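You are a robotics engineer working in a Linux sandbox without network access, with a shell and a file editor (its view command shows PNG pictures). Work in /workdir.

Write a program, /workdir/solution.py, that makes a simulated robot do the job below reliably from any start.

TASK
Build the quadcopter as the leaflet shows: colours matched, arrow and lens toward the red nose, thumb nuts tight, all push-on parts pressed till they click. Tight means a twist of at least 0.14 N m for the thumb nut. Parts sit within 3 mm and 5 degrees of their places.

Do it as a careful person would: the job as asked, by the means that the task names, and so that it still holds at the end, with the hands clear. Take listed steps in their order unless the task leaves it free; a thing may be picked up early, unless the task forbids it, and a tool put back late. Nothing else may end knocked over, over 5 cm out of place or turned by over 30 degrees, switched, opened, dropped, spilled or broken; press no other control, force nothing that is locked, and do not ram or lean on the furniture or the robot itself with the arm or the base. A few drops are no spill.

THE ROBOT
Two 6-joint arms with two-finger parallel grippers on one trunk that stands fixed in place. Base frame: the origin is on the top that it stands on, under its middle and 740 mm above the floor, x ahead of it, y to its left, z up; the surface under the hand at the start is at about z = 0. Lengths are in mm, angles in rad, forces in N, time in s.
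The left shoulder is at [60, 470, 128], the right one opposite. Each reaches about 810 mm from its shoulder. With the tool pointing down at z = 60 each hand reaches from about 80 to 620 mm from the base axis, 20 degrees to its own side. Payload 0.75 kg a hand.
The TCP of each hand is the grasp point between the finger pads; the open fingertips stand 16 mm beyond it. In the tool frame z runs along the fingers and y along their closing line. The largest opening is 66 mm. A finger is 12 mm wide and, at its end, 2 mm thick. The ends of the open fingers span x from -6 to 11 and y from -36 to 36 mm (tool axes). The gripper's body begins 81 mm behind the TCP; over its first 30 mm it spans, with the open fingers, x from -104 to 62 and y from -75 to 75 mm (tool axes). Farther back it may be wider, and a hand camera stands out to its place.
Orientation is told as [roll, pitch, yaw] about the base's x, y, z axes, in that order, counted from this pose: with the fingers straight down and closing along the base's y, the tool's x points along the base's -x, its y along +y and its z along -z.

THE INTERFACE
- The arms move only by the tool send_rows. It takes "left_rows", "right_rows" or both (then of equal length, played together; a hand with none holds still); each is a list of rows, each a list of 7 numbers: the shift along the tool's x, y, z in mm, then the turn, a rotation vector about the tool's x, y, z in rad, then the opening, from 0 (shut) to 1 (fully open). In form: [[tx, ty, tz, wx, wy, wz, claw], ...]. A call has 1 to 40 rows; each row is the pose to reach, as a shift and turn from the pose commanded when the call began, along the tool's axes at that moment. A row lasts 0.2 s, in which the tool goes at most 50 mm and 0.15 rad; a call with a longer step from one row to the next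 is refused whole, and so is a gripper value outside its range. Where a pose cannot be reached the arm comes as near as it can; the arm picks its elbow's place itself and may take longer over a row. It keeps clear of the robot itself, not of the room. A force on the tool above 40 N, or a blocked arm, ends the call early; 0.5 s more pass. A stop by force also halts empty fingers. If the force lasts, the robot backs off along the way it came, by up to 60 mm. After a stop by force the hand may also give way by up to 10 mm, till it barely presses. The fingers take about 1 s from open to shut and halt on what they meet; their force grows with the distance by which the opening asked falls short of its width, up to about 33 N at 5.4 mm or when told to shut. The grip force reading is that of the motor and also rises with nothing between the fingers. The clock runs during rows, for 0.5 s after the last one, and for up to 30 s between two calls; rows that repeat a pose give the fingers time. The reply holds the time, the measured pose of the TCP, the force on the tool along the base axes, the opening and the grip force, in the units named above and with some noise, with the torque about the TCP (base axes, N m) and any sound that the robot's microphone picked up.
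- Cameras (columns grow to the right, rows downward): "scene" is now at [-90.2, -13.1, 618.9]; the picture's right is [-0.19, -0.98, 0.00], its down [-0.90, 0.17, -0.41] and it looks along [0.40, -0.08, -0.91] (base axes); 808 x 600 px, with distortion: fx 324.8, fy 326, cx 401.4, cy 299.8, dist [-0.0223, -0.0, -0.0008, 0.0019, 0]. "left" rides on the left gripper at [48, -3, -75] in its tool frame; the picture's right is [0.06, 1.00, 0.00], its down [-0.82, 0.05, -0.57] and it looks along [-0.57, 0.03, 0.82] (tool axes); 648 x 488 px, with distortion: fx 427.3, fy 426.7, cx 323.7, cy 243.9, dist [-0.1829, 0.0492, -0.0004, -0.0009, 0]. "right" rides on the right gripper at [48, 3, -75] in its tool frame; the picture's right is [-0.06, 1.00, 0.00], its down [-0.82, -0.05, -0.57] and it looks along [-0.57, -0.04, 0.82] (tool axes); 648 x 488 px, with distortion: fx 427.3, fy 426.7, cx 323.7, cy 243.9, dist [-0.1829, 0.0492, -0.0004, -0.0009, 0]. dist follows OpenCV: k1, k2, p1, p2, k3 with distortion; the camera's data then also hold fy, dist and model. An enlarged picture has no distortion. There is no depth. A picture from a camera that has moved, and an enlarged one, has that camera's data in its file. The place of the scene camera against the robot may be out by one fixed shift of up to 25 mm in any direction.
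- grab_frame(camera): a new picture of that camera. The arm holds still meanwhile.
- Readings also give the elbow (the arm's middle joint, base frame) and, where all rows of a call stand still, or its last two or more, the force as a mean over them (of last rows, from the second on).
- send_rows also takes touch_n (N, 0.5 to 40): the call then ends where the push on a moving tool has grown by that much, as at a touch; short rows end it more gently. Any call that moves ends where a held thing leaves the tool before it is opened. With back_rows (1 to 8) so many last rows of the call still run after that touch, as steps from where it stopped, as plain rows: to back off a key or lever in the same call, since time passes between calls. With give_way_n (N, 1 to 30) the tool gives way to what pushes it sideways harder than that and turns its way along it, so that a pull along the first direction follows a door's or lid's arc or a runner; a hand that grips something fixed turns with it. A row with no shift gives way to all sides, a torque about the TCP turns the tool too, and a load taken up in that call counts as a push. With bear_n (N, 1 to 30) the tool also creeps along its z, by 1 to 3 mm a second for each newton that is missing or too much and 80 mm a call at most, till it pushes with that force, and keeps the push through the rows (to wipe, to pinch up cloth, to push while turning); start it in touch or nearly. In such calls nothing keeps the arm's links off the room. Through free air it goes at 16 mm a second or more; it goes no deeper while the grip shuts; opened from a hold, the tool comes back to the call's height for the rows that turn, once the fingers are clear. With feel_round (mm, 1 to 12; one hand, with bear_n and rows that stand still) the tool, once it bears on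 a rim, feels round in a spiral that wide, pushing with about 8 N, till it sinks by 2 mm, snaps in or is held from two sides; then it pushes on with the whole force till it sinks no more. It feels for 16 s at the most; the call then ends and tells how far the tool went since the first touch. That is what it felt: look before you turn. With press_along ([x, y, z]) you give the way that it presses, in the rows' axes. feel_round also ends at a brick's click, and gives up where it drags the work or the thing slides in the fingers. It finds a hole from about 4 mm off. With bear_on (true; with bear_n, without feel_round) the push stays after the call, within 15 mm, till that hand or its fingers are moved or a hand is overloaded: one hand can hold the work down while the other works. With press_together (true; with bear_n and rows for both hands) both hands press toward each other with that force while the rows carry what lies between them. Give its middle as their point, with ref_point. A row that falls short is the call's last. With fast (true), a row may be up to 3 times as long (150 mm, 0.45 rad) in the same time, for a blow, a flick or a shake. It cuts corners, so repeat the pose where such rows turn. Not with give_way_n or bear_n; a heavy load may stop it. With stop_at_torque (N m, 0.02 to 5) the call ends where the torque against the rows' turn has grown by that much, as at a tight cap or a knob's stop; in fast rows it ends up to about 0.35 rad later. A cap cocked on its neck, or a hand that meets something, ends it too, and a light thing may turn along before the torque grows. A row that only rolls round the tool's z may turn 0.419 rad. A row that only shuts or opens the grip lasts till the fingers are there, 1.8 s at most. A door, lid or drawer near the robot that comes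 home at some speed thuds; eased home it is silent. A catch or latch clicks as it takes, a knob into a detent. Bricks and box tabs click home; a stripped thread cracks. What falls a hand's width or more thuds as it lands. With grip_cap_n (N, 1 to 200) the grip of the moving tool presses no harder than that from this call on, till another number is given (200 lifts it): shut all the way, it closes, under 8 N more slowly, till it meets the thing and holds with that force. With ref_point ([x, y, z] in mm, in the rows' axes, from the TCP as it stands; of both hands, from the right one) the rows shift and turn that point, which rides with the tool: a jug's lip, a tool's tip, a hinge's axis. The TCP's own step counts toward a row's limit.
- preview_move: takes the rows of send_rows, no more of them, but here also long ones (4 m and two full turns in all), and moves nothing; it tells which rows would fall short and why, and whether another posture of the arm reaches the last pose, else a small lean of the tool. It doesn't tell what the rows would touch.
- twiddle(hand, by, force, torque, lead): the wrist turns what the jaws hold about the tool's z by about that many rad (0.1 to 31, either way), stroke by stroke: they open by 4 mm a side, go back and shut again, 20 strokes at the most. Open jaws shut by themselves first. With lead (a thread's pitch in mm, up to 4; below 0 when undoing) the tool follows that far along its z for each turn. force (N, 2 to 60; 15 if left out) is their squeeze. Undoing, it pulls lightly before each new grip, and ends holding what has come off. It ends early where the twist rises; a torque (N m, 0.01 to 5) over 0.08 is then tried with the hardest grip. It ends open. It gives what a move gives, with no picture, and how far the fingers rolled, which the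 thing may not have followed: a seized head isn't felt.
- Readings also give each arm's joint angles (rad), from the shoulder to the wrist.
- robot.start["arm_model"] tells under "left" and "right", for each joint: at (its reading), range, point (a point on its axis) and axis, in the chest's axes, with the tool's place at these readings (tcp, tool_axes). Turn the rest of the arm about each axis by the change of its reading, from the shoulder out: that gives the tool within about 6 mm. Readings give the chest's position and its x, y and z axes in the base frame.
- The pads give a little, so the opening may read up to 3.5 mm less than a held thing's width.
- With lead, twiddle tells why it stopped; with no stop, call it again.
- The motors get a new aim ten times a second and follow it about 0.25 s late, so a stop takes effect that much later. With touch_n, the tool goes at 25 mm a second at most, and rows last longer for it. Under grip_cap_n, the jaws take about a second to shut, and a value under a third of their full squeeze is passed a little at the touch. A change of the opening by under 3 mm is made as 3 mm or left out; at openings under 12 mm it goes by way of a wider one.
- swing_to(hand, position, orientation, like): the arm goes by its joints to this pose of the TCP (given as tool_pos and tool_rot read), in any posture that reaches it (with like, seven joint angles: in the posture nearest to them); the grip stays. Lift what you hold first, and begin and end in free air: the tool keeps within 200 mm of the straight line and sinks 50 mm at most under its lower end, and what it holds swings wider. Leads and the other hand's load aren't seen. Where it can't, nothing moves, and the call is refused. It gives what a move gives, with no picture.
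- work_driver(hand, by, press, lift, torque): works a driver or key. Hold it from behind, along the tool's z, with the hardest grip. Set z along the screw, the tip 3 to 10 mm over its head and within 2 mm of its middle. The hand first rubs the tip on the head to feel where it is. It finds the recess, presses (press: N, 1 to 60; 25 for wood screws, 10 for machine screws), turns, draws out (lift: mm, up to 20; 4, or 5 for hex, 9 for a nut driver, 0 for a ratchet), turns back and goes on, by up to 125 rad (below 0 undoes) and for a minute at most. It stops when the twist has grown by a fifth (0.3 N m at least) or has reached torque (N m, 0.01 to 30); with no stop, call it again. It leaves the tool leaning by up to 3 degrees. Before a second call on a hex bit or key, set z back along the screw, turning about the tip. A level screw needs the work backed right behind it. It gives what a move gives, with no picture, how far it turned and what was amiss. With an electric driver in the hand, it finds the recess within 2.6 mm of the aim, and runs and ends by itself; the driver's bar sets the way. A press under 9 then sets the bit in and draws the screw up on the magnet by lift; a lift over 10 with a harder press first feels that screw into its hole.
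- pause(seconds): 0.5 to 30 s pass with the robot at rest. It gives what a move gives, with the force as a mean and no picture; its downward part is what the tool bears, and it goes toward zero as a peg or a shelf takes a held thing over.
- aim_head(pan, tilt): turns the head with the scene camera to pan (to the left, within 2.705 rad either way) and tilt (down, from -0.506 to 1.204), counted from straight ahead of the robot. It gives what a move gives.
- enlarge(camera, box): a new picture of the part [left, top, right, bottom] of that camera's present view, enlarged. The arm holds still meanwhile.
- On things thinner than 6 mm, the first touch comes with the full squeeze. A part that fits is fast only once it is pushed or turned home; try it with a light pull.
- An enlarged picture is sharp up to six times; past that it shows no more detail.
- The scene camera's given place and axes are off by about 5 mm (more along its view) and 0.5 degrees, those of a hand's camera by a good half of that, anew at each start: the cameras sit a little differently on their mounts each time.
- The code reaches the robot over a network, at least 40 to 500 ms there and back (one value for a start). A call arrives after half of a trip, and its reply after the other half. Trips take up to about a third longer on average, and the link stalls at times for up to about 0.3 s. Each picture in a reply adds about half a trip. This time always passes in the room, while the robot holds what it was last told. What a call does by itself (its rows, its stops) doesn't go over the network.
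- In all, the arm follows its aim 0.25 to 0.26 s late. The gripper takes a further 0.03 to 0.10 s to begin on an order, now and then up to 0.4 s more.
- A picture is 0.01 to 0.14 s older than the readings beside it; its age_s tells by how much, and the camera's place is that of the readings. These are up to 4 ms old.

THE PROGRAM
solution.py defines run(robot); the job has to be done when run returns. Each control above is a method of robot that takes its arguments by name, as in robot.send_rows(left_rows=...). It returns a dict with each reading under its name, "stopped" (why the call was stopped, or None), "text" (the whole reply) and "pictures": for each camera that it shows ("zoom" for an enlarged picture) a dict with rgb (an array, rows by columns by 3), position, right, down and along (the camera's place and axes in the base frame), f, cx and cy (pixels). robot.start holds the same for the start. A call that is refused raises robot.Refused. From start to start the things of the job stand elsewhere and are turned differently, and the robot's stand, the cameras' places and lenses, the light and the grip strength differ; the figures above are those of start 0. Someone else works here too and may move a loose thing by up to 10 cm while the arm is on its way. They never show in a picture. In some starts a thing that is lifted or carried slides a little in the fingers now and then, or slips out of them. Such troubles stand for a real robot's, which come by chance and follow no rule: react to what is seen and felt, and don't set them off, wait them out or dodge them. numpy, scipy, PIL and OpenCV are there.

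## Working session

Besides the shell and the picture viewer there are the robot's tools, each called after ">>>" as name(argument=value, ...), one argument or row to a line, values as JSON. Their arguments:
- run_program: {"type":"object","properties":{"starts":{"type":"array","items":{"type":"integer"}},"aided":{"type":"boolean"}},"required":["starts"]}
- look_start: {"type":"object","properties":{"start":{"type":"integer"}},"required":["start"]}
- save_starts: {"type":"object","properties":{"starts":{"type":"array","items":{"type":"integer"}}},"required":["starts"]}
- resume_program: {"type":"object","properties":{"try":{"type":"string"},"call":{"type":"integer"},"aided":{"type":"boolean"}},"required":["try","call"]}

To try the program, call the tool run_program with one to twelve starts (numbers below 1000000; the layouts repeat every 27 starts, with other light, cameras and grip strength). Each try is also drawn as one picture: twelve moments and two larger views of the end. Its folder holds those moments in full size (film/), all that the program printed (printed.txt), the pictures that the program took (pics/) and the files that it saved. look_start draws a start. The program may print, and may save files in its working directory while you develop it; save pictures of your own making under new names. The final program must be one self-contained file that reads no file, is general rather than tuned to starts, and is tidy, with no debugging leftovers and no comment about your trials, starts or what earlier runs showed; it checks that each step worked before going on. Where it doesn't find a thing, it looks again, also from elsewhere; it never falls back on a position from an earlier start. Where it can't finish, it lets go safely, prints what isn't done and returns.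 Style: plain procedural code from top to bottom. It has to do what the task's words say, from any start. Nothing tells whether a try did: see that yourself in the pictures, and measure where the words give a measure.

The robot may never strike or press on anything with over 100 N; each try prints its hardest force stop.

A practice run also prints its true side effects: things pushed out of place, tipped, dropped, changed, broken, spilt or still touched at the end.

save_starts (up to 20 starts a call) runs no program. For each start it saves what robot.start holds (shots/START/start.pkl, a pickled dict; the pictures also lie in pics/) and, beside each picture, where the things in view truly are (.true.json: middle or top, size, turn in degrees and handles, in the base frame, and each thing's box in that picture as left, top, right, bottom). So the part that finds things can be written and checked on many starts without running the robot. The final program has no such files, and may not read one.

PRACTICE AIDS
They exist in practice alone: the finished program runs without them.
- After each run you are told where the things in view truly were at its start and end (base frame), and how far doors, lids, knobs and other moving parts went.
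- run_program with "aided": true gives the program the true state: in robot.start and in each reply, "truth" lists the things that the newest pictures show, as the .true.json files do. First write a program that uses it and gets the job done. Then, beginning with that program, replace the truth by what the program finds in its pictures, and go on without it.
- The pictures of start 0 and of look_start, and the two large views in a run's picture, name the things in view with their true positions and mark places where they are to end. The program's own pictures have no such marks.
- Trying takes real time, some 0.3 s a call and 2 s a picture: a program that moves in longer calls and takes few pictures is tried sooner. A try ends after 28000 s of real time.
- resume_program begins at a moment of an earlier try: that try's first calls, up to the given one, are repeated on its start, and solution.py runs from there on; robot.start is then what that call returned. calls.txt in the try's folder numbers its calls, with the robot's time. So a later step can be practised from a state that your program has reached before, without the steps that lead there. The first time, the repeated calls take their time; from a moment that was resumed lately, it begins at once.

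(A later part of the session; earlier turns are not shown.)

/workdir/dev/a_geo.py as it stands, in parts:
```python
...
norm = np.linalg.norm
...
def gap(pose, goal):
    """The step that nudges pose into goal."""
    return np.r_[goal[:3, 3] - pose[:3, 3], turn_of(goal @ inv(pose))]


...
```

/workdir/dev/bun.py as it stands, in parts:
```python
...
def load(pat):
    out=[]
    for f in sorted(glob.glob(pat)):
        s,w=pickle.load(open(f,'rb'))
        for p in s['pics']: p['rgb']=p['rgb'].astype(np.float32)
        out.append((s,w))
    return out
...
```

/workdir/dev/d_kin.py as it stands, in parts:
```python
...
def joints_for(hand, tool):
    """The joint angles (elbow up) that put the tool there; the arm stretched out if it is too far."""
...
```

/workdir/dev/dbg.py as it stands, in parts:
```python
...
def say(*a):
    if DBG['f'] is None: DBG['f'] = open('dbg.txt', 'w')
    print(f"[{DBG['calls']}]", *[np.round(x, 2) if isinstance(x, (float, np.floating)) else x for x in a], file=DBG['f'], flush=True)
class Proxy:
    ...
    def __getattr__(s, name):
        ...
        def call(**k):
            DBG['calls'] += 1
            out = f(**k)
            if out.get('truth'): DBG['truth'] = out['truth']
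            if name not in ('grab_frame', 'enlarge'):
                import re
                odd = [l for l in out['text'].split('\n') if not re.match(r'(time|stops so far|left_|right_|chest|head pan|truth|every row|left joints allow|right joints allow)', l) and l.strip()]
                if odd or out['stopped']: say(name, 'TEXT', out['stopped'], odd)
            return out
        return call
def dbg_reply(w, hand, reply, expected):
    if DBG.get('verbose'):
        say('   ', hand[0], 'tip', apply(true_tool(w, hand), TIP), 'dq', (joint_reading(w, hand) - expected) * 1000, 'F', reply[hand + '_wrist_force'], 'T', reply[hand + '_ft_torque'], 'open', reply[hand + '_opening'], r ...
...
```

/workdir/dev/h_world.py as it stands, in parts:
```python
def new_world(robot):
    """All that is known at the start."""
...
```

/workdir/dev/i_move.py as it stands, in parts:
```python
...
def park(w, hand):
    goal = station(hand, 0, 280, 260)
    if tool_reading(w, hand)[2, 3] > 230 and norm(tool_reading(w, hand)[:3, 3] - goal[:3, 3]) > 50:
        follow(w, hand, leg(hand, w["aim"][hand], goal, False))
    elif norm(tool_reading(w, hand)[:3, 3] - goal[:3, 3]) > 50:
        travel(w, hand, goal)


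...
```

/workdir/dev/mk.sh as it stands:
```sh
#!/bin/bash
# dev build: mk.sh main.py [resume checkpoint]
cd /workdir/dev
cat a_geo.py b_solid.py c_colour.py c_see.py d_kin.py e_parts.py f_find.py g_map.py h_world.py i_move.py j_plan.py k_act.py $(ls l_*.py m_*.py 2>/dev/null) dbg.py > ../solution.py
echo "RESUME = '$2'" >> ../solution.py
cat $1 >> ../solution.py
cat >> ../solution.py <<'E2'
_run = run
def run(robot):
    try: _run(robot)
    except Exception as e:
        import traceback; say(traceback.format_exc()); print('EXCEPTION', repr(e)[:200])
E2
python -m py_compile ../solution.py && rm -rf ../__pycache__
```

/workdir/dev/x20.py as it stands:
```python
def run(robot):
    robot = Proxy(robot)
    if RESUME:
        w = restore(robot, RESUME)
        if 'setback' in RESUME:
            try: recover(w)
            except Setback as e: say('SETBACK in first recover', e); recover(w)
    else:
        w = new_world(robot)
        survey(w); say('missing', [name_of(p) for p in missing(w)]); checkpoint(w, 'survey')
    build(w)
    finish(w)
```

```bash
cd /workdir/dev; cat k_act.py l_fit.py
```

```text
# ---------------------------------------------------------------- looking for parts

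# waist's turn toward the middle, distance from the shoulder, lean outward
LOOKOUTS = [(-0.26, 420, 0.61), (0.44, 420, 0.61), (1.08, 430, 0.61), (1.36, 270, 0.61), (0.61, 260, 0.52), (-0.17, 260, 0.52)]


def missing(w):
    return [part for part in w["parts"] if part["place"] == "table" and part["pose"] is None]


def lose(part, where):
    """Takes a part off the map, to be looked for from there outward."""
    part.update(place="table", pose=None, merit=0.0, last=where)


def find_drone(w, shot):
    """Looks for the partly built drone around its last place."""
    body = w["body"]
    merit, pose, information = best_match(w, shot, body, all_turns(body, body["last"], body["upright"]), 140)
    if merit > 0.14:
        put_on_map(w, body, pose)
        learn(w, shot, body, pose, information)


def look_out(w, hand, goal):
    make_room_for(w, hand)
    if tool_reading(w, hand)[2, 3] < 230:
        park(w, hand)
    follow(w, hand, leg(hand, w["aim"][hand], goal, False), FULL_OPENING)
    shot = take_shot(w, hand)
    if w["body"].get("built") and w["body"]["pose"] is None:
        find_drone(w, shot)
    if not w["body"].get("built") or w["body"]["pose"] is not None:
        take_stock(w, shot)
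    dbg_pic(shot, 'lookout', [(p["solids"], p["pose"]) for p in lying(w)])  #D
    return shot


def lookouts(w):
    return [(hand, station(hand, inward, reach, 330, tilt, 2.9)) for hand in HANDS for inward, reach, tilt in LOOKOUTS
            if not w["held"][hand]]


def survey(w):
    for hand, goal in lookouts(w):
        note_free_mat(w, look_out(w, hand, goal))


def search(w, part):
    """Looks for a part that is not on the map, first near its last place."""
    near = part.get("last", np.array([250.0, 0, 0]))
    for hand, goal in sorted(lookouts(w), key=lambda lookout: norm(lookout[1][:2, 3] - near[:2])):
        look_out(w, hand, nudged(goal, np.r_[np.random.uniform(-25, 25, 2), 0, 0, 0, 0]))
        if part["pose"] is not None:
            return
    raise Setback(f"the {name_of(part)} is nowhere to be seen")


def look_at(w, hand, part):
    return take_shot(w, hand, middle_of(part), part["radius"] + 14)


def confirm(w, shot, part):
    """Makes sure from nearby that a part lies as the map has it; else corrects the map and gives up the move."""
    where = middle_of(part)
    if part.get("built") or part["pose"][2, 3] > part["rest"][2, 3] + 3:
        merit, pose = 1.0, part["pose"]
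    else:
        merit, pose, information = best_match(w, shot, part, all_turns(part, where, part["rest"]), 25)
    if merit > 0.15:
        pose = nearest_look(part, pose) if is_upright(pose) else pose
        if norm(apply(pose, part["middle"]) - where) > 14 or abs(wrapped(yaw_of(pose @ inv(part["pose"])))) > 0.3:
            put_on_map(w, part, pose, part["rest"])
            learn(w, shot, part, pose, information)
            raise Setback(f"the {name_of(part)} lies otherwise than it did")
        doubt(w, part, [3, 3, 0, 0, 0, 0.05])
        if observe(w, shot, part, 15):
            return
    lose(part, where)
    if part is not w["body"]:
        take_stock(w, shot)
    raise Setback(f"the {name_of(part)} is not where it was")


# ---------------------------------------------------------------- handling

def squared(part, grip):
    """The grip as the flat fingers allow it: the gripped faces parallel to them and midway between them."""
    x, z = GRIPS[part["kind"]][:2]
    across = grip[:3, :3] @ part["across"]
    pinch = apply(grip, (x, 0, z))
    return shift(pinch * (1, 0, 1)) @ turn(np.cross(across, (0, 1, 0))) @ shift(-pinch) @ grip


def fit_grip(w, shot, part):
    """Measures how the held part sits in the fingers, also if it has slid or tipped there."""
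    others, results = in_the_way(w, shot, part), []
    spread = [4, 0.3, 4, 0.005, 0.12, 0.08 if part["kind"] == "propeller" else 0.005]
    for slide, tip in [(0, 0)] + [(slide, tip) for slide in (0, 5, 10) for tip in (0, 0.2, -0.2, 0.5, -0.5)][1:]:
        pose = shot["tool"] @ shift(TIP) @ turn(0, tip, 0) @ shift(slide * UP - TIP) @ squared(part, part["grip"])
        found = fit(shot["pics"][:1], shot["camera"], part["solids"], pose, spread, others, (20, 10, 5), shot["tool"])[0]
        found, quality, count, _ = fit(shot["pics"], shot["camera"], part["solids"], found, spread, others, (8, 4), shot["tool"], pose)
        results.append((quality * min(1, count / 20), inv(shot["tool"]) @ found))
        if results[0][0] > 0.45:
            break
    quality, grip = max(results, key=lambda result: result[0])
    say('grip', name_of(part), 'q', quality, len(results), 'change', deg(gap(part["grip"], grip)), 'open', w["reply"][shot["hand"] + "_opening"])  #D
    if quality < 0.3:
        dump(w, shot, 'badgrip')  #D
        raise Setback(f"the {name_of(part)} is not made out in the fingers")
    part["grip"] = grip


def gripping(w, hand, kind):
    return -4.5 < w["reply"][hand + "_opening"] - GRIPS[kind][2] < 2.5


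def pick(w, hand, part, hold):
    """Takes a part and lifts it."""
    make_room_for(w, hand)
    part["failed"].append((hand, hold))
    travel(w, hand, within_reach(hand, part["pose"] @ hold @ shift(0, 0, -75)), FULL_OPENING)
    shot = look_at(w, hand, part)
    dbg_pic(shot, 'look1', [(part["solids"], part["pose"])])  #D
    confirm(w, shot, part)
    for other in lying(w, part):
        if norm(middle_of(other) - middle_of(part)) < 130 and in_view(shot, middle_of(other)):
            observe(w, shot, other, 0 if other is w["body"] else 10)
    clear = 8 + min(16 - apply(inv(hold), part["solids"][0]["points"])[:, 2].min(), 22) if is_upright(part["pose"]) else 22
    move_to(w, hand, part["pose"] @ hold @ shift(0, 0, -clear - 14), clear_opening(part))
    move_to(w, hand, part["pose"] @ hold @ shift(0, 0, -clear))
    shot = look_at(w, hand, part)
    dbg_pic(shot, 'look2', [(part["solids"], part["pose"])])  #D
    if not observe(w, shot, part):
        raise Setback(f"the {name_of(part)} is not where it was")
    steer(w, hand, TIP, part["pose"] @ hold, 0.9, 5)
    set_jaws(w, hand, 0)
    say('closed', w["reply"][hand + "_opening"], w["reply"][hand + "_grasp_force"], deg(gap(true_tool(w, hand), part["pose"] @ hold)))  #D
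    if not gripping(w, hand, part["kind"]):
        raise Setback(f"the fingers missed the {name_of(part)}")
    tool = true_tool(w, hand)
    part["across"] = unit(hold[:3, 1] * (1, 1, 0))
    part["grip"] = squared(part, inv(tool) @ part["pose"])
    part.update(pose=None, place="hand")
    w["held"][hand] = part
    move_to(w, hand, within_reach(hand, shift(0, 0, 45) @ tool))
    shot = take_shot(w, hand, apply(true_tool(w, hand) @ part["grip"], part["middle"]), part["radius"] + 8)
    dbg_pic(shot, 'held', [(part["solids"], shot["tool"] @ part["grip"])])  #D
    fit_grip(w, shot, part)


def let_go(w, hand, rise):
    """Opens the fingers a little and draws them back."""
    w["held"][hand] = None
    if w["claw"][hand] == 0:
        set_jaws(w, hand, w["reply"][hand + "_opening"] + 8)
    tool = true_tool(w, hand)
    sink(w, hand, TIP, -25 * tool[:3, 2], 5)
    move_to(w, hand, within_reach(hand, tool @ shift(0, 0, -rise)))


def set_down(w, hand, part, goal):
    """Lays the held part on the table and looks how it has come to lie."""
    travel(w, hand, within_reach(hand, shift(0, 0, 35) @ goal @ inv(part["grip"])))
    fit_grip(w, take_shot(w, hand), part)
    tool = goal @ inv(part["grip"])
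    move_to(w, hand, shift(0, 0, 12) @ tool)
    point = apply(part["grip"], part["middle"])
    steer(w, hand, point, shift(0, 0, 4) @ tool, 3, 8)
    sink(w, hand, point, -7 * UP)
    part.update(place="table", failed=[])
    put_on_map(w, part, true_tool(w, hand) @ part["grip"], shift(-goal[:3, 3] * (1, 1, 0)) @ goal, (5, 5, 0.15, 0.003, 0.003, 0.1))
    let_go(w, hand, 80 if part.get("built") else 55)
    shot = look_at(w, hand, part)
    dbg_pic(shot, 'down', [(part["solids"], part["pose"])])  #D
    confirm(w, shot, part)


def carry(w, part, plans):
    """Lays a part elsewhere on the table by the best of the plans."""
    if not plans:
        raise Setback(f"no way is found to move the {name_of(part)}")
    _, hand, hold, goal = plans[0]
    say('===== carry', name_of(part), round(plans[0][0], 1), hand, middle_of(part), goal[:2, 3])  #D
    pick(w, hand, part, hold)
    set_down(w, hand, part, goal)


# ---------------------------------------------------------------- fitting parts to the drone

# per kind: how far above its seat it first meets the drone, and below what height it has gone on
ENTRY = dict(arm=(20.8, 1.8), deck=(11.8, 1.8), nut=(7.8, 4.6), controller=(4, 2.4), canopy=(13.2, 2.6), battery=(10, 3.5),
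             camera=(4, 2.4), antenna=(8.4, 3.5), propeller=(8, 3.5))
DRONE_HEIGHT = 68.0
BESIDE = [(0, 0), (0, 0), (0, 0.9), (0, -0.9), (1, 0), (-1, 0), (0.9, 1.3), (-0.9, -1.3), (-0.9, 1.3), (0.9, -1.3)]


def fitted(w, *but):
    return [part for part in w["parts"] if part["place"] == "drone" and not any(part is other for other in but)]


def on_seat(w, kind, corner):
    return next((part for part in fitted(w) if (part["kind"], part["corner"]) == (kind, corner)), None)


def base_of(w, part):
    """The part that carries this one's seat, if that is not the body."""
    if part["kind"] == "propeller":
        return on_seat(w, "arm", part["corner"])
    return on_seat(w, "deck", None) if part["kind"] in TRAYS else None


def rebuild_drone(w):
    """Makes the body's model that of the drone as far as it is built."""
    solids = [solid(apply(part["seat"], s["points"]), s["colour"]) for part in fitted(w) for s in part["solids"]]
    w["body"].update(bulk(w["body"]["bare"] + solids), built=bool(solids))


def fit_on_drone(w, shot, part, spread, reaches=(8, 4)):
    """Measures where a part sits on the drone; gives that and the fit's quality."""
    body = w["body"]
    others = [(body["bare"], body["pose"]), *((other["solids"], body["pose"] @ other["seat"]) for other in fitted(w, part)),
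              *in_the_way(w, shot, body)]
    pose = body["pose"] @ part["seat"]
    found = fit(shot["pics"][:1], shot["camera"], part["solids"], pose, spread, others, reaches)[0]
    found, quality, count, _ = fit(shot["pics"], shot["camera"], part["solids"], found, spread, others, (6, 4), prior=pose)
    return inv(body["pose"]) @ found, quality * min(1, count / 20)


def settle(w, part, seat):
    """Notes where a part sits within the play of its holes."""
    off = inv(part["ideal"]) @ seat
    slack = 0.8 if part["kind"] in ("arm", "deck") else 1.5
    part["seat"] = part["ideal"] @ shift(np.clip(off[:3, 3], -slack, slack) * (1, 1, 0)) @ turn(0, 0, yaw_of(off))
    rebuild_drone(w)


def watch_drone(w, shot):
    """Finds the drone near its place on the map, or else takes it off the map."""
    body = w["body"]
    for reach in (0, 8, 25):
        if observe(w, shot, body, reach):
            return
        doubt(w, body, [4, 4, 0, 0, 0, 0.06])
    dump(w, shot, 'nodrone')  #D
    lose(body, middle_of(body))
    raise Setback("the drone is not where it was")


def target_of(w, part, base_seat=None):
    """Where the part has to go, given how the part that carries it sits."""
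    base = base_of(w, part)
    if base is None:
        return w["body"]["pose"] @ part["ideal"]
    return w["body"]["pose"] @ (base["seat"] if base_seat is None else base_seat) @ inv(base["ideal"]) @ part["ideal"]


def sight_seat(w, hand, part, close=True):
    """Looks at the held part and its seat in one picture; gives the seat's pose."""
    between = (target_of(w, part)[:3, 3] + apply(true_tool(w, hand) @ part["grip"], part["middle"])) / 2
    shot = take_shot(w, hand, between if close else None, part["radius"] + 22)
    fit_grip(w, shot, part)
    before = inv(shot["camera"]) @ target_of(w, part)  #D
    watch_drone(w, shot)
    base, seat = base_of(w, part), None
    if base is not None:
        seat, quality = fit_on_drone(w, shot, base, [0.6, 0.6, 0.3, 0.004, 0.004, 0.02], (6, 3))
        say('base', quality, deg(gap(base["seat"], seat)))  #D
        seat = seat if quality > 0.25 else base["seat"]
        settle(w, base, seat)
    say('seat moved', deg(gap(shot["camera"] @ before, target_of(w, part, seat))))  #D
    dbg_pic(shot, 'seat', [(w["body"]["solids"], w["body"]["pose"]), (part["solids"], shot["tool"] @ part["grip"])])  #D
    return target_of(w, part, seat)


def vantage(w, hand, part, target):
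    """A pose above and near the seat from which the camera sees enough of the drone past the held part."""
    body, pic, tool, choices = w["body"], w["lens"][hand], target @ inv(part["grip"]), []
    rise = max(DRONE_HEIGHT + 14 - target[2, 3], 30)
    for x, y in np.mgrid[-70:71:35, -70:71:35].reshape(2, -1).T:
        pose = within_reach(hand, shift(x, y, rise) @ tool, 585)
        view = inv(pose @ w["mount"][hand])
        hiding = [(fingers(GRIPS[part["kind"]][2]), view @ pose), (part["solids"], view @ pose @ part["grip"])]
        rim = outline(pic, body["solids"], view @ body["pose"], hiding, 12)
        slopes = edge_slopes(view, body["pose"], rim["points"], rim["normals"], pic["f"])[2]
        cov = inv(slopes.T @ slopes + np.diag(1 / np.square([5, 5, 5, 0.01, 0.01, 0.1])))
        across = lever(target[:3, 3] - body["pose"][:3, 3])[:2]
        near_pole = norm(apply(pose, hand_points(40))[:, :2] - POLE, axis=1).min() < 55
        choices.append((np.sqrt(np.trace(across @ cov @ across.T)) + 0.002 * np.hypot(x, y)
                        + 0.3 * min(strain(hand, pose), 20) + 5 * near_pole, pose))
    return min(choices, key=lambda choice: choice[0])[1]


def line_up(w, hand, part):
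    """Brings the held part to just over its seat; gives the seat's pose."""
    mouth = ENTRY[part["kind"]][0]
    over = vantage(w, hand, part, target_of(w, part))
    travel(w, hand, over)
    target = sight_seat(w, hand, part, close=False)
    tool = target @ inv(part["grip"])
    if pose_cost(height_maps(w), hand, tool, hand_points(GRIPS[part["kind"]][2])) > part["cost"] + 25:
        raise Setback(f"the {name_of(part)} cannot reach its seat as it is held")
    move_to(w, hand, within_reach(hand, shift(0, 0, over[2, 3] - tool[2, 3]) @ tool))
    move_to(w, hand, shift(0, 0, mouth + 11) @ tool)
    target = sight_seat(w, hand, part)
    steer(w, hand, part["grip"][:3, 3], shift(0, 0, mouth + 2.5) @ target @ inv(part["grip"]), 0.5, 3)
    say('at mouth', deg(gap(shift(0, 0, mouth + 2.5) @ target, true_tool(w, hand) @ part["grip"])))  #D
    return target


def height_over(w, hand, part, target):
    return (true_tool(w, hand) @ part["grip"])[2, 3] - target[2, 3]


def lower(w, hand, part, target):
    """Lowers the part step by step till it is held up; gives its height over the seat."""
    point = part["grip"][:3, 3]
    height = wanted = height_over(w, hand, part, target)
    while wanted > -3:
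        wanted -= 1.7
        step_to(w, hand, point, target[:3, 3] + wanted * UP, free=wanted > ENTRY[part["kind"]][0] + 0.5)
        height = height_over(w, hand, part, target)
        say('   lower', wanted, deg(gap(target, true_tool(w, hand) @ part["grip"])))  #D
        if height - wanted > 2.6:
            press(w, hand, point, 4)
            before, height = height, height_over(w, hand, part, target)
            say('   nudge', deg(gap(target, true_tool(w, hand) @ part["grip"])))  #D
            if before - height < 0.8:
                break
            wanted = height
    return height


def slide_on(w, hand, part, target):
    """Lowers the part onto its seat; where it is held up, it lifts it and tries beside. Gives the seat's pose."""
    mouth, enough = ENTRY[part["kind"]]
    for attempt, (x, y) in enumerate(BESIDE):
        if attempt:
            step_to(w, hand, part["grip"][:3, 3], (true_tool(w, hand) @ part["grip"])[:3, 3] + 2.5 * UP, free=False)
            if attempt % 2:
                doubt(w, w["body"], [1.5, 1.5, 0, 0, 0, 0.02])
                target = sight_seat(w, hand, part)
            free = min(height + 2.5, mouth + 2.5)
            steer(w, hand, part["grip"][:3, 3], target @ shift(x, y, free) @ inv(part["grip"]), 0.7, 3)
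        height = lower(w, hand, part, target @ shift(x, y))
        say('ATTEMPT', name_of(part), attempt, 'height', height)  #D
        if height < enough:
            return target
    raise Setback(f"the {name_of(part)} does not go onto its seat")


def push_home(w, hand, point, forces, give):
    """Presses harder and harder till a snap is heard or the hand has sunk by give mm; tells whether it snapped."""
    snaps, start = w["snaps"], apply(true_tool(w, hand), point)[2]
    for force in forces:
        ran = press(w, hand, point, force)
        say('   pressed', force, apply(true_tool(w, hand), point)[2] - start, w["reply"][hand + "_wrist_force"])  #D
        if not ran or w["snaps"] > snaps or apply(true_tool(w, hand), point)[2] < start - give:
            break
    press(w, hand, point, 0)
    return w["snaps"] > snaps


def check_seat(w, hand, part):
    """Looks whether a part sits on its seat; if it doesn't, it counts as loose again."""
    body = w["body"]
    doubt(w, body, [1.5, 1.5, 0, 0, 0, 0.02])
    shot = take_shot(w, hand, apply(body["pose"] @ part["seat"], part["middle"]), part["radius"] + 14)
    dbg_pic(shot, 'check', [(body["solids"], body["pose"])])  #D
    watch_drone(w, shot)
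    yaw = 0.3 if part["kind"] == "propeller" else 0.05
    seat, quality = fit_on_drone(w, shot, part, [1, 1, 3, 0.05, 0.05, yaw], (14, 6))
    off = gap(part["seat"], seat)
    say('CHECK', name_of(part), part["fast"], 'q', quality, 'off seat', deg(off))  #D
    if part["fast"] or quality > 0.3 and norm(off[:3]) < 3 and norm(off[3:5]) < 0.07:
        settle(w, part, fit_on_drone(w, shot, part, [0.4, 0.4, 0.1, 0.002, 0.002, yaw / 2])[0])
        return
    dump(w, shot, 'unseated')  #D
    lose(part, apply(body["pose"] @ seat, part["middle"]))
    rebuild_drone(w)
    if quality > 0.3:
        put_on_map(w, part, body["pose"] @ seat, spread=(2, 2, 2, 0.05, 0.05, 0.05))
        part["pose"] = body["pose"] @ seat
    raise Setback(f"the {name_of(part)} does not sit right")


def hover_over(w, part, height, opening, yaws):
    """Brings an empty hand over a part on the drone, with its fingertips at this height over the part's foot."""
    maps, points = height_maps(w), hand_points(opening)
    tools = [w["body"]["pose"] @ part["seat"] @ shift(0, 0, height) @ turn(0, 0, yaw) @ FINGERS_DOWN @ shift(-TIP) for yaw in yaws]
    cost, hand, tool = min(((pose_cost(maps, hand, tool, points), hand, tool) for hand in HANDS for tool in tools),
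                           key=lambda way: way[0])
    if cost == np.inf:
        raise Setback(f"the {name_of(part)} on the drone is out of reach")
    make_room_for(w, hand)
    hold = inv(w["body"]["pose"]) @ tool
    travel(w, hand, shift(0, 0, 50) @ tool, FULL_OPENING)
    check_seat(w, hand, part)
    move_to(w, hand, shift(0, 0, 12) @ w["body"]["pose"] @ hold, opening)
    steer(w, hand, TIP, w["body"]["pose"] @ hold, 0.7, 4)
    return hand


def press_from_above(w, part):
    """Presses a part home with the fingertips on its top."""
    top = max(s["points"][:, 2].max() for s in part["solids"])
    hand = hover_over(w, part, top + 2.5, 5, ROUND)
    sink(w, hand, TIP, -4.5 * UP, 1.5)
    part["fast"] = push_home(w, hand, TIP, (6, 12, 17, 22, 26, 30), 6)
    let_go(w, hand, 45)
    check_seat(w, hand, part)
    if not part["fast"]:
        raise Setback(f"the {name_of(part)} does not click")
```

```bash
cd /workdir/dev; cat l_nut.py m_main.py
```

```text
# ---------------------------------------------------------------- turning the nuts

ROLL_END, NUT_OPENING = 2.85, 25.0


def roll(w, hand, angle, rate=0.4, **options):
    """Rolls the hand about the middle of its fingertips."""
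    start, count = w["aim"][hand], int(abs(angle) / rate) + 1
    aims = [start @ shift(TIP) @ turn(0, 0, angle * k / count) @ shift(-TIP) for k in range(1, count + 1)]
    return send(w, hand, aims + aims[-1:] * 2, free=False, **options)


def grip_nut_anew(w, hand, nut):
    """With the open fingers over the nut: rolls back and takes it, with the fingers beside the battery tray's wall."""
    body = w["body"]
    across, now = yaw_of(inv(body["pose"]) @ true_tool(w, hand) @ FINGERS_DOWN), joint_reading(w, hand)[5]
    angles = np.linspace(-ROLL_END, PI - ROLL_END, 60) - now
    roll(w, hand, angles[(np.abs(np.cos(across - angles)) < 0.2) | (nut["seat"][0, 3] > 0)][0])
    doubt(w, body, [2, 2, 0, 0, 0, 0.05])
    shot = take_shot(w, hand)
    y = yaw_of(body["pose"])  #D
    dbg_pic(shot, 'nut', [(body['solids'], body['pose'])])  #D
    watch_drone(w, shot)
    seat, quality = fit_on_drone(w, shot, nut, [0.6, 0.6, 1, 0.003, 0.003, 0.01])
    say('drone turned', np.degrees(yaw_of(body['pose']) - y), 'nut', quality, seat[:3, 3] - nut["ideal"][:3, 3])  #D
    if quality < 0.25:
        check_seat(w, hand, nut)
    nut["seat"][2, 3] = np.clip(seat[2, 3], DECK_TOP, DECK_TOP + 4)
    rebuild_drone(w)
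    tips = apply(body["pose"], (*seat[:2, 3], DECK_TOP + 8))
    steer(w, hand, TIP, shift(tips) @ turn(0, 0, yaw_of(true_tool(w, hand) @ FINGERS_DOWN)) @ FINGERS_DOWN @ shift(-TIP), 0.7, 5)
    set_jaws(w, hand, 0)


def twist_on(w, hand):
    """The twist that the hand puts on the nut, from the torque reading and from how far the wrist trails."""
    lag = wrapped(joints_for(hand, w["aim"][hand])[5] - joint_reading(w, hand)[5])
    say('      twist', w["reply"][hand + "_ft_torque"][2], JOINT_STIFFNESS[5] * lag, 'j6', joint_reading(w, hand)[5], 'tip z', apply(true_tool(w, hand), TIP)[2] - DECK_TOP)  #D
    return (w["reply"][hand + "_ft_torque"][2] + JOINT_STIFFNESS[5] * lag) / 2


def stroke(w, hand):
    """One stroke on the nut while pressing the drone to the mat; gives the twist if the nut came up tight."""
    twists, brisk = [], True
    while joint_reading(w, hand)[5] < ROLL_END - 0.1 and gripping(w, hand, "nut"):
        left = ROLL_END - joint_reading(w, hand)[5]
        if brisk:
            press(w, hand, TIP, 7)
            if not roll(w, hand, left, 0.25, stop_at_torque=0.14):
                press(w, hand, TIP, 9)
            twist_on(w, hand)  #D
            twists, brisk = [], False
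            continue
        roll(w, hand, min(0.1, left))
        twists.append(twist_on(w, hand))
        if len(twists) > 1 and (min(twists[-2:]) > 0.27 or len(twists) > 11 or twists[-1] < max(twists) - 0.13):
            roll(w, hand, -twists[-1] / JOINT_STIFFNESS[5])
            return np.mean(sorted(twists)[-3:]) if min(twists[-2:]) < 0.27 else min(twists[-2:])
        brisk = len(twists) > 1 and max(twists) < 0.13
    return 0.0


def screw_down(w, hand, nut):
    """Runs the nut in the fingers down its stud till it is tight."""
    for count in range(24):
        twist = stroke(w, hand)
        say('STROKE', count, 'twist', twist)  #D
        press(w, hand, TIP, 0)
        set_jaws(w, hand, NUT_OPENING)
        if twist > 0.21:
            nut.update(fast=True, seat=nut["ideal"].copy())
            rebuild_drone(w)
            return
        sink(w, hand, TIP, 9 * UP, 5)
        grip_nut_anew(w, hand, nut)
    raise Setback("a nut does not get tight")


# ---------------------------------------------------------------- the job

STEPS = ([("arm", corner) for corner in range(4)] + [("deck", None)] + [("nut", corner) for corner in range(4)]
         + [(kind, None) for kind in ("controller", "canopy", "battery", "camera", "antenna")]
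         + [("propeller", corner) for corner in range(4)])
SETBACKS_PER_STEP = 8


def suits(part, kind, corner):
    return part["kind"] == kind and (kind not in ("arm", "propeller") or part["colour"] == CORNER_COLOURS[corner])


def goals_of(w, part):
    """Where a loose part is to go in the end."""
    step = next(step for step in STEPS if suits(part, *step) and on_seat(w, *step) is None)
    return [w["site"] @ seat for seat in seats(*step)]


def lay_aside(w, part):
    carry(w, part, relay_plans(w, height_maps(w, part), part, goals_of(w, part)))


def prepare_site(w):
    """Has the body stand where both hands can work on it, with nothing else in the way."""
    body = w["body"]
    if body["pose"] is None:
        search(w, body)
    if w["site"] is None or site_cost(body["pose"]) > site_cost(w["site"]) + 6:
        w["site"] = choose_site(w)
        say('site', w["site"][:2, 3], np.degrees(yaw_of(w["site"])), site_cost(w["site"]), site_cost(body["pose"]))  #D
        for part in lying(w, body):
            if part["pose"] is not None and on_site(w["site"], part):
                lay_aside(w, part)
        if norm(w["site"] - body["pose"]) > 5:
            maps = height_maps(w, body)
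            carry(w, body, carryings(maps, body, takings(maps, body, body["pose"], True), [w["site"]]))


def fetch(w, kind, corner):
    """Takes a part for this step so that it can go straight to its seat; gives the hand and the part."""
    for _ in range(6):
        loose = [part for part in w["parts"] if part["place"] == "table" and suits(part, kind, corner)]
        if all(part["pose"] is None for part in loose):
            search(w, loose[0])
        blocking = [part for part in lying(w, w["body"]) if on_site(w["body"]["pose"], part) and not suits(part, kind, corner)]
        if blocking:
            lay_aside(w, blocking[0])
            continue
        goals, options = [w["body"]["pose"] @ seat for seat in seats(kind, corner)], []
        for part in [part for part in loose if part["pose"] is not None]:
            maps = height_maps(w, part)
            plans = direct_plans(maps, part, part["pose"], goals)
            options.append((plans[0] if plans else (np.inf,), part, maps))
        plan, part, maps = min(options, key=lambda option: option[0][0] - 20 * on_site(w["body"]["pose"], option[1]))
        if plan[0] > least_cost(maps, part, goals) + 4 or plan[0] == np.inf:
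            detours = relay_plans(w, maps, part, goals)
            if plan[0] == np.inf or detours and detours[0][0] + 3 < plan[0]:
                carry(w, part, detours)
                continue
        cost, hand, hold, goal = plan
        say('===== fetch', name_of(part), corner, round(cost, 1), hand, 'lean', np.degrees(np.arccos(-hold[2, 2])), middle_of(part))  #D
        part.update(corner=corner, cost=cost, ideal=inv(w["body"]["pose"]) @ goal, fast=False)
        pick(w, hand, part, hold)
        return hand, part
    raise Setback(f"no way is found to bring the {kind} to its seat")


def put_on(w, kind, corner):
    """Fetches a part, puts it on its seat and makes it fast if it is to be."""
    hand, part = fetch(w, kind, corner)
    target = slide_on(w, hand, part, line_up(w, hand, part))
    part.update(place="drone", seat=shift(0, 0, 3 * (kind == "nut")) @ inv(w["body"]["pose"]) @ target_of(w, part))
    w["held"][hand] = None
    rebuild_drone(w)
    if kind == "nut":
        screw_down(w, hand, part)
    elif kind in ("arm", "deck"):
        push_home(w, hand, TIP, (3,), 3)
    else:
        part["fast"] = push_home(w, hand, TIP, (9, 13, 17, 20, 23, 26), 3)
    let_go(w, hand, 45)
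    check_seat(w, hand, part)
    part["fast"] |= kind in ("arm", "deck")


def do_step(w, kind, corner):
    """Does what is left of a step."""
    prepare_site(w)
    part = on_seat(w, kind, corner)
    if part is None:
        put_on(w, kind, corner)
    elif kind == "nut":
        hand = hover_over(w, part, 17, NUT_OPENING, ROUND)
        grip_nut_anew(w, hand, part)
        screw_down(w, hand, part)
        let_go(w, hand, 45)
    elif kind in ("arm", "deck"):
        hover_over(w, part, 50, FULL_OPENING, ROUND)
        part["fast"] = True
    else:
        press_from_above(w, part)


def recover(w):
    """After a setback: gets both hands free and clear of the work."""
    for hand in HANDS:
        part, tool = w["held"][hand], true_tool(w, hand)
        if part:
            w["held"][hand] = None
            set_jaws(w, hand, 0)
            if w["reply"][hand + "_opening"] > 3:
                w["held"][hand] = part
                sink(w, hand, TIP, 25 * UP, 3)
            else:
                lose(part, apply(tool @ part["grip"], part["middle"]))
        if not w["held"][hand] and tool[2, 3] < 110:
            let_go(w, hand, 70)
    for hand in HANDS:
        if w["held"][hand]:
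            put_back(w, hand, w["held"][hand])


def put_back(w, hand, part):
    """Lays a held part on a free spot."""
    if part is w["body"]:
        goals = [w["site"]]
    else:
        if w["body"]["pose"] is None:
            search(w, w["body"])
        tool = true_tool(w, hand)
        goals = [goal for spot in free_spots(w, height_maps(w), part, tool[:3, 3], [hand], tool) for goal in layings(part, spot)]
    plans = carryings(height_maps(w), part, [(0, hand, inv(part["grip"]))], goals)
    if not plans:
        raise Setback(f"no place is found to lay down the {name_of(part)}")
    make_room_for(w, hand)
    set_down(w, hand, part, plans[0][3])


def is_done(w, kind, corner):
    part = on_seat(w, kind, corner)
    return part is not None and part["fast"]


def build(w):
    """Takes the steps in their order; stops at one that fails again and again."""
    for kind, corner in STEPS:
        setbacks, shaken = 0, False
        while not is_done(w, kind, corner) or shaken:
            try:
                if shaken:
                    recover(w)
                    shaken = False
                else:
                    do_step(w, kind, corner)
            except (Setback, w["robot"].Refused) as trouble:
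                print(f"{kind}: {trouble}")
                say('SETBACK', kind, corner, trouble)  #D
                checkpoint(w, 'setback')  #D
                setbacks, shaken = setbacks + 1, True
                if setbacks > SETBACKS_PER_STEP:
                    return
        checkpoint(w, f'{kind}{corner}')  #D


def finish(w):
    """Frees and parks the hands and tells what is not done."""
    for hand in HANDS:
        try:
            if w["held"][hand]:
                recover(w)
            park(w, hand)
        except (Setback, w["robot"].Refused) as trouble:
            print(trouble)
    undone = [kind for kind, corner in STEPS if not is_done(w, kind, corner)]
    print("Not done: " + ", ".join(undone) if undone else "The quadcopter is built.")
```

>>> run_program(
  starts=[0],
)

```text
start 0: the program ran to its end; ended at 7 s after 2 calls; force stops 0; side effects: none; picture: runs/035_start0/film.png
truly, at the start (base frame, mm): drone body middle [252.0, -108.0, 15.0], turned -107.0 degrees; motor arm middle [131.0, 43.0, 19.0], turned 54.0 degrees; motor arm middle [169.0, 251.0, 19.0], turned 90.0 degrees; motor arm middle [221.0, 121.0, 19.0], turned 78.0 degrees; motor arm middle [259.0, 291.0, 19.0], turned 104.0 degrees; top deck middle [370.0, 213.0, 7.0], turned -177.0 degrees; flight controller middle [220.0, -245.0, 7.0], turned -118.0 degrees; canopy middle [383.0, -108.0, 12.0], turned -154.0 degrees; battery pack middle [219.0, -314.0, 13.0], turned -58.0 degrees; drone camera middle [157.0, -335.0, 11.0], turned 19.0 degrees; antenna middle [221.0, 6.0, 8.0], turned -30.0 degrees; propeller middle [274.0, -598.0, 9.0], turned 107.0 degrees; propeller middle [237.0, -451.0, 9.0], turned 145.0 degrees; propeller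 middle [331.0, -520.0, 9.0], turned -78.0 degrees; propeller middle [383.0, -410.0, 9.0], turned -158.0 degrees; thumb nut middle [315.0, -226.0, 7.0], turned 107.0 degrees
truly, at the end (base frame, mm): drone body middle [252.0, -108.0, 15.0], turned -107.0 degrees; motor arm middle [131.0, 43.0, 19.0], turned 54.0 degrees; motor arm middle [169.0, 251.0, 19.0], turned 90.0 degrees; motor arm middle [221.0, 121.0, 19.0], turned 78.0 degrees; motor arm middle [259.0, 291.0, 19.0], turned 104.0 degrees; top deck middle [370.0, 213.0, 7.0], turned -177.0 degrees; flight controller middle [220.0, -245.0, 7.0], turned -118.0 degrees; canopy middle [383.0, -108.0, 12.0], turned -154.0 degrees; battery pack middle [219.0, -314.0, 13.0], turned -58.0 degrees; drone camera middle [157.0, -335.0, 11.0], turned 19.0 degrees; antenna middle [221.0, 6.0, 8.0], turned -30.0 degrees; propeller middle [274.0, -598.0, 9.0], turned 107.0 degrees; propeller middle [237.0, -451.0, 9.0], turned 145.0 degrees; propeller middle [331.0, -520.0, 9.0], turned -78.0 degrees; propeller middle [383.0, -410.0, 9.0], turned -158.0 degrees; thumb nut middle [315.0, -226.0, 7.0], turned 107.0 degrees
EXCEPTION Setback("the left arm's move was cut short")
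```

```bash
cd /workdir/runs/035_start0; cat dbg.txt; cat calls.txt; ls . pics
```

```text
[2] send_rows TEXT stopped in row 19 (left hand): the arm was blocked; the commanded pose is now the measured one ['stopped in row 19 (left hand): the arm was blocked; the commanded pose is now the measured one']
[2] Traceback (most recent call last):
  File "solution.py", line 2013, in run
    try: _run(robot)
         ~~~~^^^^^^^
  File "solution.py", line 2008, in run
    survey(w); say('missing', [name_of(p) for p in missing(w)]); checkpoint(w, 'survey')
    ~~~~~~^^^
  File "solution.py", line 1329, in survey
    note_free_mat(w, look_out(w, hand, goal))
                     ~~~~~~~~^^^^^^^^^^^^^^^
  File "solution.py", line 1311, in look_out
    park(w, hand)
    ~~~~^^^^^^^^^
  File "solution.py", line 1062, in park
    travel(w, hand, goal)
    ~~~~~~^^^^^^^^^^^^^^^
  File "solution.py", line 1047, in travel
    follow(w, hand, aims + leg(hand, stops[-1], last, True), opening)
    ~~~~~~^^^^^^^^^^^^^^^^^^^^^^^^^^^^^^^^^^^^^^^^^^^^^^^^^^^^^^^^^^^
  File "solution.py", line 935, in follow
    raise Setback(f"the {hand} arm's move was cut short")
<run_path>.Setback: the left arm's move was cut short

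1 1.8 s send_rows
2 7.0 s send_rows
.:
calls.txt
dbg.txt
film
film.png
pics
printed.txt
solution.py

pics:
000_left.json
000_left.png
000_right.json
000_right.png
000_scene.json
000_scene.png
```

View /workdir/runs/035_start0/film.png

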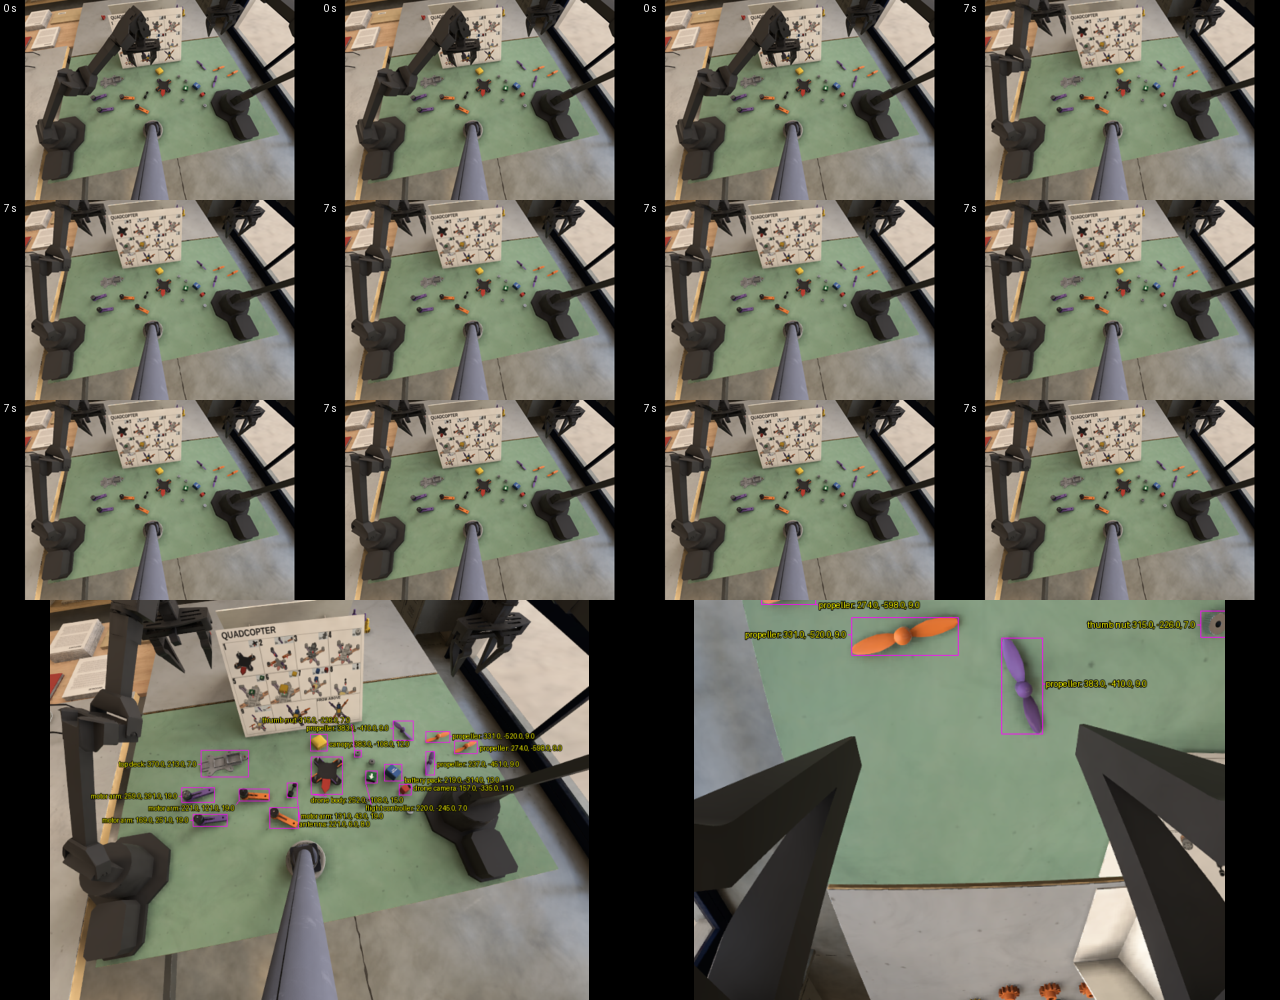

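```bash
cd /workdir/dev; cat off.py; cat old/k_act.py | head -80; ls old
```

```text
import sys; sys.path.insert(0,"/workdir/dev")
import pickle,glob,time,json
exec(''.join(open('/workdir/dev/'+f).read() for f in ('a_geo.py','b_solid.py','c_colour.py','c_see.py','d_kin.py','e_parts.py','f_find.py','g_map.py','h_world.py','i_move.py','j_plan.py','k_act.py','dbg.py')))
from mont import mont
np.set_printoptions(precision=2,suppress=True,linewidth=170)
def camT(p):
    T=np.eye(4); R=np.array([p['right'],p['down'],p['along']]).T; u,_,v=np.linalg.svd(R); T[:3,:3]=u@v; T[:3,3]=p['position']; return T
def toolT(r,h):
    T=np.eye(4); T[:3,:3]=Rotation.from_euler('xyz',r[h+'_tool_rot']).as_matrix()@np.diag([-1.,1,-1]); T[:3,3]=r[h+'_tool_pos']; return T
def draw(pic,solids,T,others=(),img=None,col=(255,255,0)):
    I=np.ascontiguousarray(np.clip(pic['rgb'],0,255).astype(np.uint8)[:,:,::-1]) if img is None else img
    r=outline(pic,solids,T,others,3)
    for q in to_pixels(pic,r['rays']): cv2.circle(I,(int(round(q[0]*4)),int(round(q[1]*4))),3,col,-1,cv2.LINE_AA,2)
    return I
NAMES={'drone body':'body','motor arm':'arm','top deck':'deck','flight controller':'controller','canopy':'canopy','battery pack':'battery','drone camera':'camera','antenna':'antenna','propeller':'propeller','thumb nut':'nut'}
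def truth_of(L):
    out=[]
    for e in L:
        for t in e['truth'] or []:
            if t['name'] in NAMES and not any(o['name']==t['name'] and np.hypot(*np.subtract(o['centre'],t['centre'])[:2])<3 for o in out): out.append(t)
    return out
def mounts(L):
    M={}
    for e in L[:2]:
        h=e['cam']; a=picture(e['pic']); a['gain']=white_balance(a['rgb']); N=inv(camT(e['pic']))@toolT(e['r'],h)
        T,q,n,_=fit([a],np.eye(4),fingers(66,'black'),N,[3,3,3,.004,.004,.004],(),(40,25,14,6,3)); M[h]=inv(T)
    return M
def shot_of(e,M):
    h=e['cam']; a=picture(e['pic']); a['gain']=white_balance(a['rgb']); tool=toolT(e['r'],h)
    F=fingers(e['r'][h+'_opening'])
    return dict(pics=[a],camera=tool@M[h],hidden=hidden_pixels(a,[(F,inv(M[h]))]),tool=tool,others=[(F,tool)])
PARTS=[new_part(k,c) for k,c,n in KIT]
# ---------------------------------------------------------------- handling

# waist's turn toward the middle, distance from the shoulder, lean outward
LOOKOUTS = [(-0.26, 420, 0.61), (0.44, 420, 0.61), (1.08, 430, 0.61), (1.36, 270, 0.61), (0.61, 260, 0.52), (-0.17, 260, 0.52)]


def name_of(part):
    return (part["colour"] + " ") * (part["kind"] in ("arm", "propeller")) + part["kind"]


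def middle_of(part):
    return apply(part["pose"], part["middle"])


def survey(w):
    for hand in HANDS:
        make_room_for(w, hand)
        for inward, reach, tilt in LOOKOUTS:
            goal = station(hand, inward, reach, 330, tilt, 2.9)
            follow(w, hand, leg(hand, w["aim"][hand], goal, False), FULL_OPENING)
            shot = take_shot(w, hand)
            take_stock(w, shot)
            note_free_mat(w, shot)


def look_at(w, hand, part):
    return take_shot(w, hand, middle_of(part), part["radius"] + 14)


def check_neighbours(w, shot, part):
    for other in lying(w, part):
        if norm(middle_of(other) - middle_of(part)) < 130 and in_view(shot, middle_of(other)):
            observe(w, shot, other, 10)


def squared(part, grip):
    """The grip as the flat fingers allow it: the gripped faces parallel to them and midway between them."""
    x, z = GRIPS[part["kind"]][:2]
    across = grip[:3, :3] @ part["across"]
    pinch = apply(grip, (x, 0, z))
    return shift(pinch * (1, 0, 1)) @ turn(np.cross(across, (0, 1, 0))) @ shift(-pinch) @ grip


def fit_grip(w, shot, part):
    """Measures how the held part sits in the fingers; gives the fit's quality."""
    pose = shot["tool"] @ squared(part, part["grip"])
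    others = in_the_way(w, shot, part)
    spread = [4, 0.3, 4, 0.005, 0.12, 0.08 if part["kind"] == "propeller" else 0.005]
    found, quality, count, _ = fit(shot["pics"][:1], shot["camera"], part["solids"], pose, spread, others, (20, 10, 5), shot["tool"])
    found, quality, count, _ = fit(shot["pics"], shot["camera"], part["solids"], found, spread, others, (8, 4), shot["tool"], pose)
    say('grip', name_of(part), 'q', quality, count, 'change', deg(gap(part["grip"], inv(shot["tool"]) @ found)))  #D
    part["grip"] = inv(shot["tool"]) @ found
    return quality


def gripping(w, hand, kind):
    return -4.5 < w["reply"][hand + "_opening"] - GRIPS[kind][2] < 2.5


def pick(w, hand, part, hold):
    make_room_for(w, hand)
    travel(w, hand, within_reach(hand, part["pose"] @ hold @ shift(0, 0, -75)), FULL_OPENING)
    shot = look_at(w, hand, part)
    before = inv(shot["camera"]) @ part["pose"]  #D
    ok = observe(w, shot, part, 15)
    say('look1', name_of(part), ok, deg(gap(before, inv(shot["camera"]) @ part["pose"])))  #D
    dbg_pic(shot, 'look1', [(part["solids"], part["pose"])])  #D
    if not ok:
        raise Setback(f"the {name_of(part)} is not where it was")
    check_neighbours(w, shot, part)
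    clear = 8 + min(16 - apply(inv(hold), part["solids"][0]["points"])[:, 2].min(), 22) if is_upright(part["pose"]) else 22
    move_to(w, hand, part["pose"] @ hold @ shift(0, 0, -clear - 14), clear_opening(part))
    move_to(w, hand, part["pose"] @ hold @ shift(0, 0, -clear))
    shot = look_at(w, hand, part)
    before = inv(shot["camera"]) @ part["pose"]  #D
    ok = observe(w, shot, part)
    say('look2', name_of(part), ok, deg(gap(before, inv(shot["camera"]) @ part["pose"])), 'tool off', deg(gap(true_tool(w, hand), part["pose"] @ hold @ shift(0, 0, -clear))))  #D
    dbg_pic(shot, 'look2', [(part["solids"], part["pose"])])  #D
    if not ok:
        raise Setback(f"the {name_of(part)} is not where it was")
a_geo.py
b_solid.py
c_colour.py
c_see.py
d_kin.py
e_parts.py
f_find.py
g_map.py
h_world.py
i_move.py
j_plan.py
k_act.py
l_fit.py
l_nut.py
```

```bash
cd /workdir/dev; cat > t2.py <<'E'
exec(open('off.py').read())
st=pickle.load(open('/workdir/shots/0/start.pkl','rb'))
class R:
    start=st
    def send_rows(s,**k):
        print('SEND',len(list(k.values())[0])); raise SystemExit
w=new_world(R())
import builtins
def follow(w,hand,aims,opening=None):
    prev=joints_for(hand,w['aim'][hand]); pa=w['aim'][hand]
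    for i,a in enumerate(aims):
        j=joints_for(hand,a); print(i+1,a[:3,3],j,'dj',j-prev, norm(gap(pa,a)[:3]).round(1)); prev=j; pa=a
park(w,'left')
E
python t2.py; ls /workdir/shots
```

```text
1 [282.64  -2.38 208.5 ] [-1.13  0.71  0.56  0.    1.9  -1.12] dj [ 0.   -0.19  0.36 -0.   -0.17 -0.  ] 11.4
2 [274.43  15.06 214.43] [-1.13  0.58  0.76  0.    1.82 -1.12] dj [ 0.   -0.12  0.2  -0.   -0.08 -0.  ] 20.2
3 [264.06  37.1  216.57] [-1.13  0.46  0.96  0.    1.74 -1.12] dj [ 0.   -0.12  0.2  -0.   -0.08 -0.  ] 24.5
4 [251.69  63.36 214.65] [-1.13  0.33  1.16  0.    1.66 -1.12] dj [ 0.   -0.12  0.2  -0.   -0.08 -0.  ] 29.1
5 [237.53  93.42 208.5 ] [-1.13  0.21  1.37  0.    1.59 -1.12] dj [ 0.   -0.12  0.2  -0.   -0.08 -0.  ] 33.8
6 [266.71 121.   215.29] [-1.04  0.17  1.4   0.    1.59 -1.03] dj [ 0.09 -0.04  0.03 -0.    0.01  0.09] 40.7
7 [292.21 150.8  221.64] [-0.94  0.13  1.43  0.    1.6  -0.94] dj [ 0.09 -0.04  0.03 -0.    0.01  0.09] 39.7
8 [313.89 182.35 227.55] [-0.85  0.09  1.46  0.    1.6  -0.84] dj [ 0.09 -0.04  0.03 -0.    0.01  0.09] 38.7
9 [331.64 215.18 233.01] [-0.75  0.05  1.49  0.    1.61 -0.75] dj [ 0.09 -0.04  0.03 -0.    0.01  0.09] 37.7
10 [345.44 248.8  238.02] [-0.66  0.01  1.52  0.    1.61 -0.66] dj [ 0.09 -0.04  0.03 -0.    0.01  0.09] 36.7
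11 [355.3  282.76 242.56] [-0.57 -0.03  1.56  0.    1.62 -0.56] dj [ 0.09 -0.04  0.03 -0.    0.01  0.09] 35.7
12 [361.3  316.61 246.64] [-0.47 -0.07  1.59  0.    1.63 -0.47] dj [ 0.09 -0.04  0.03 -0.    0.01  0.09] 34.6
13 [363.58 349.9  250.26] [-0.38 -0.11  1.62  0.    1.63 -0.37] dj [ 0.09 -0.04  0.03 -0.    0.01  0.09] 33.6
14 [362.3  382.25 253.41] [-0.28 -0.15  1.65  0.    1.64 -0.28] dj [ 0.09 -0.04  0.03 -0.    0.01  0.09] 32.5
15 [357.69 413.26 256.09] [-0.19 -0.18  1.68  0.    1.64 -0.19] dj [ 0.09 -0.04  0.03 -0.    0.01  0.09] 31.5
16 [350.   442.61 258.3 ] [-0.09 -0.22  1.71  0.    1.65 -0.09] dj [ 0.09 -0.04  0.03 -0.    0.01  0.09] 30.4
17 [339.53 470.   260.03] [ 0.   -0.26  1.74  0.    1.65  0.  ] dj [ 0.09 -0.04  0.03 -0.    0.01  0.09] 29.4
18 [339.66 470.   260.54] [ 0.   -0.27  1.75  0.    1.65  0.  ] dj [ 0.   -0.    0.    0.   -0.01  0.  ] 0.5
0
1
10
11
12
13
14
15
16
17
18
19
2
20
21
22
23
24
25
26
3
4
5
6
7
8
9
```

```bash
cd /workdir/dev; python - <<'E'
s=open('dbg.py').read()
s=s.replace("""                if odd or out['stopped']: say(name, 'TEXT', out['stopped'], odd)
""","""                if odd or out['stopped']: say(name, 'TEXT', out['stopped'], odd)
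                if out['stopped'] and 'torque' not in out['stopped'] and 'twist' not in out['stopped']:
                    h = 'left' if 'left_rows' in k else 'right'
                    say('   STOP', h, out[h + '_tool_pos'], out[h + '_tool_rot'], out[h + '_wrist_force'], out[h + '_joint angles'], 'rows', len(k.get(h + '_rows', [])))
""")
open('dbg.py','w').write(s)
E
./mk.sh x20.py
```

```text
(no output)
```

>>> resume_program(
  try="035_start0",
  call=0,
)

```text
refused: call: 1 to 2 in that try
```

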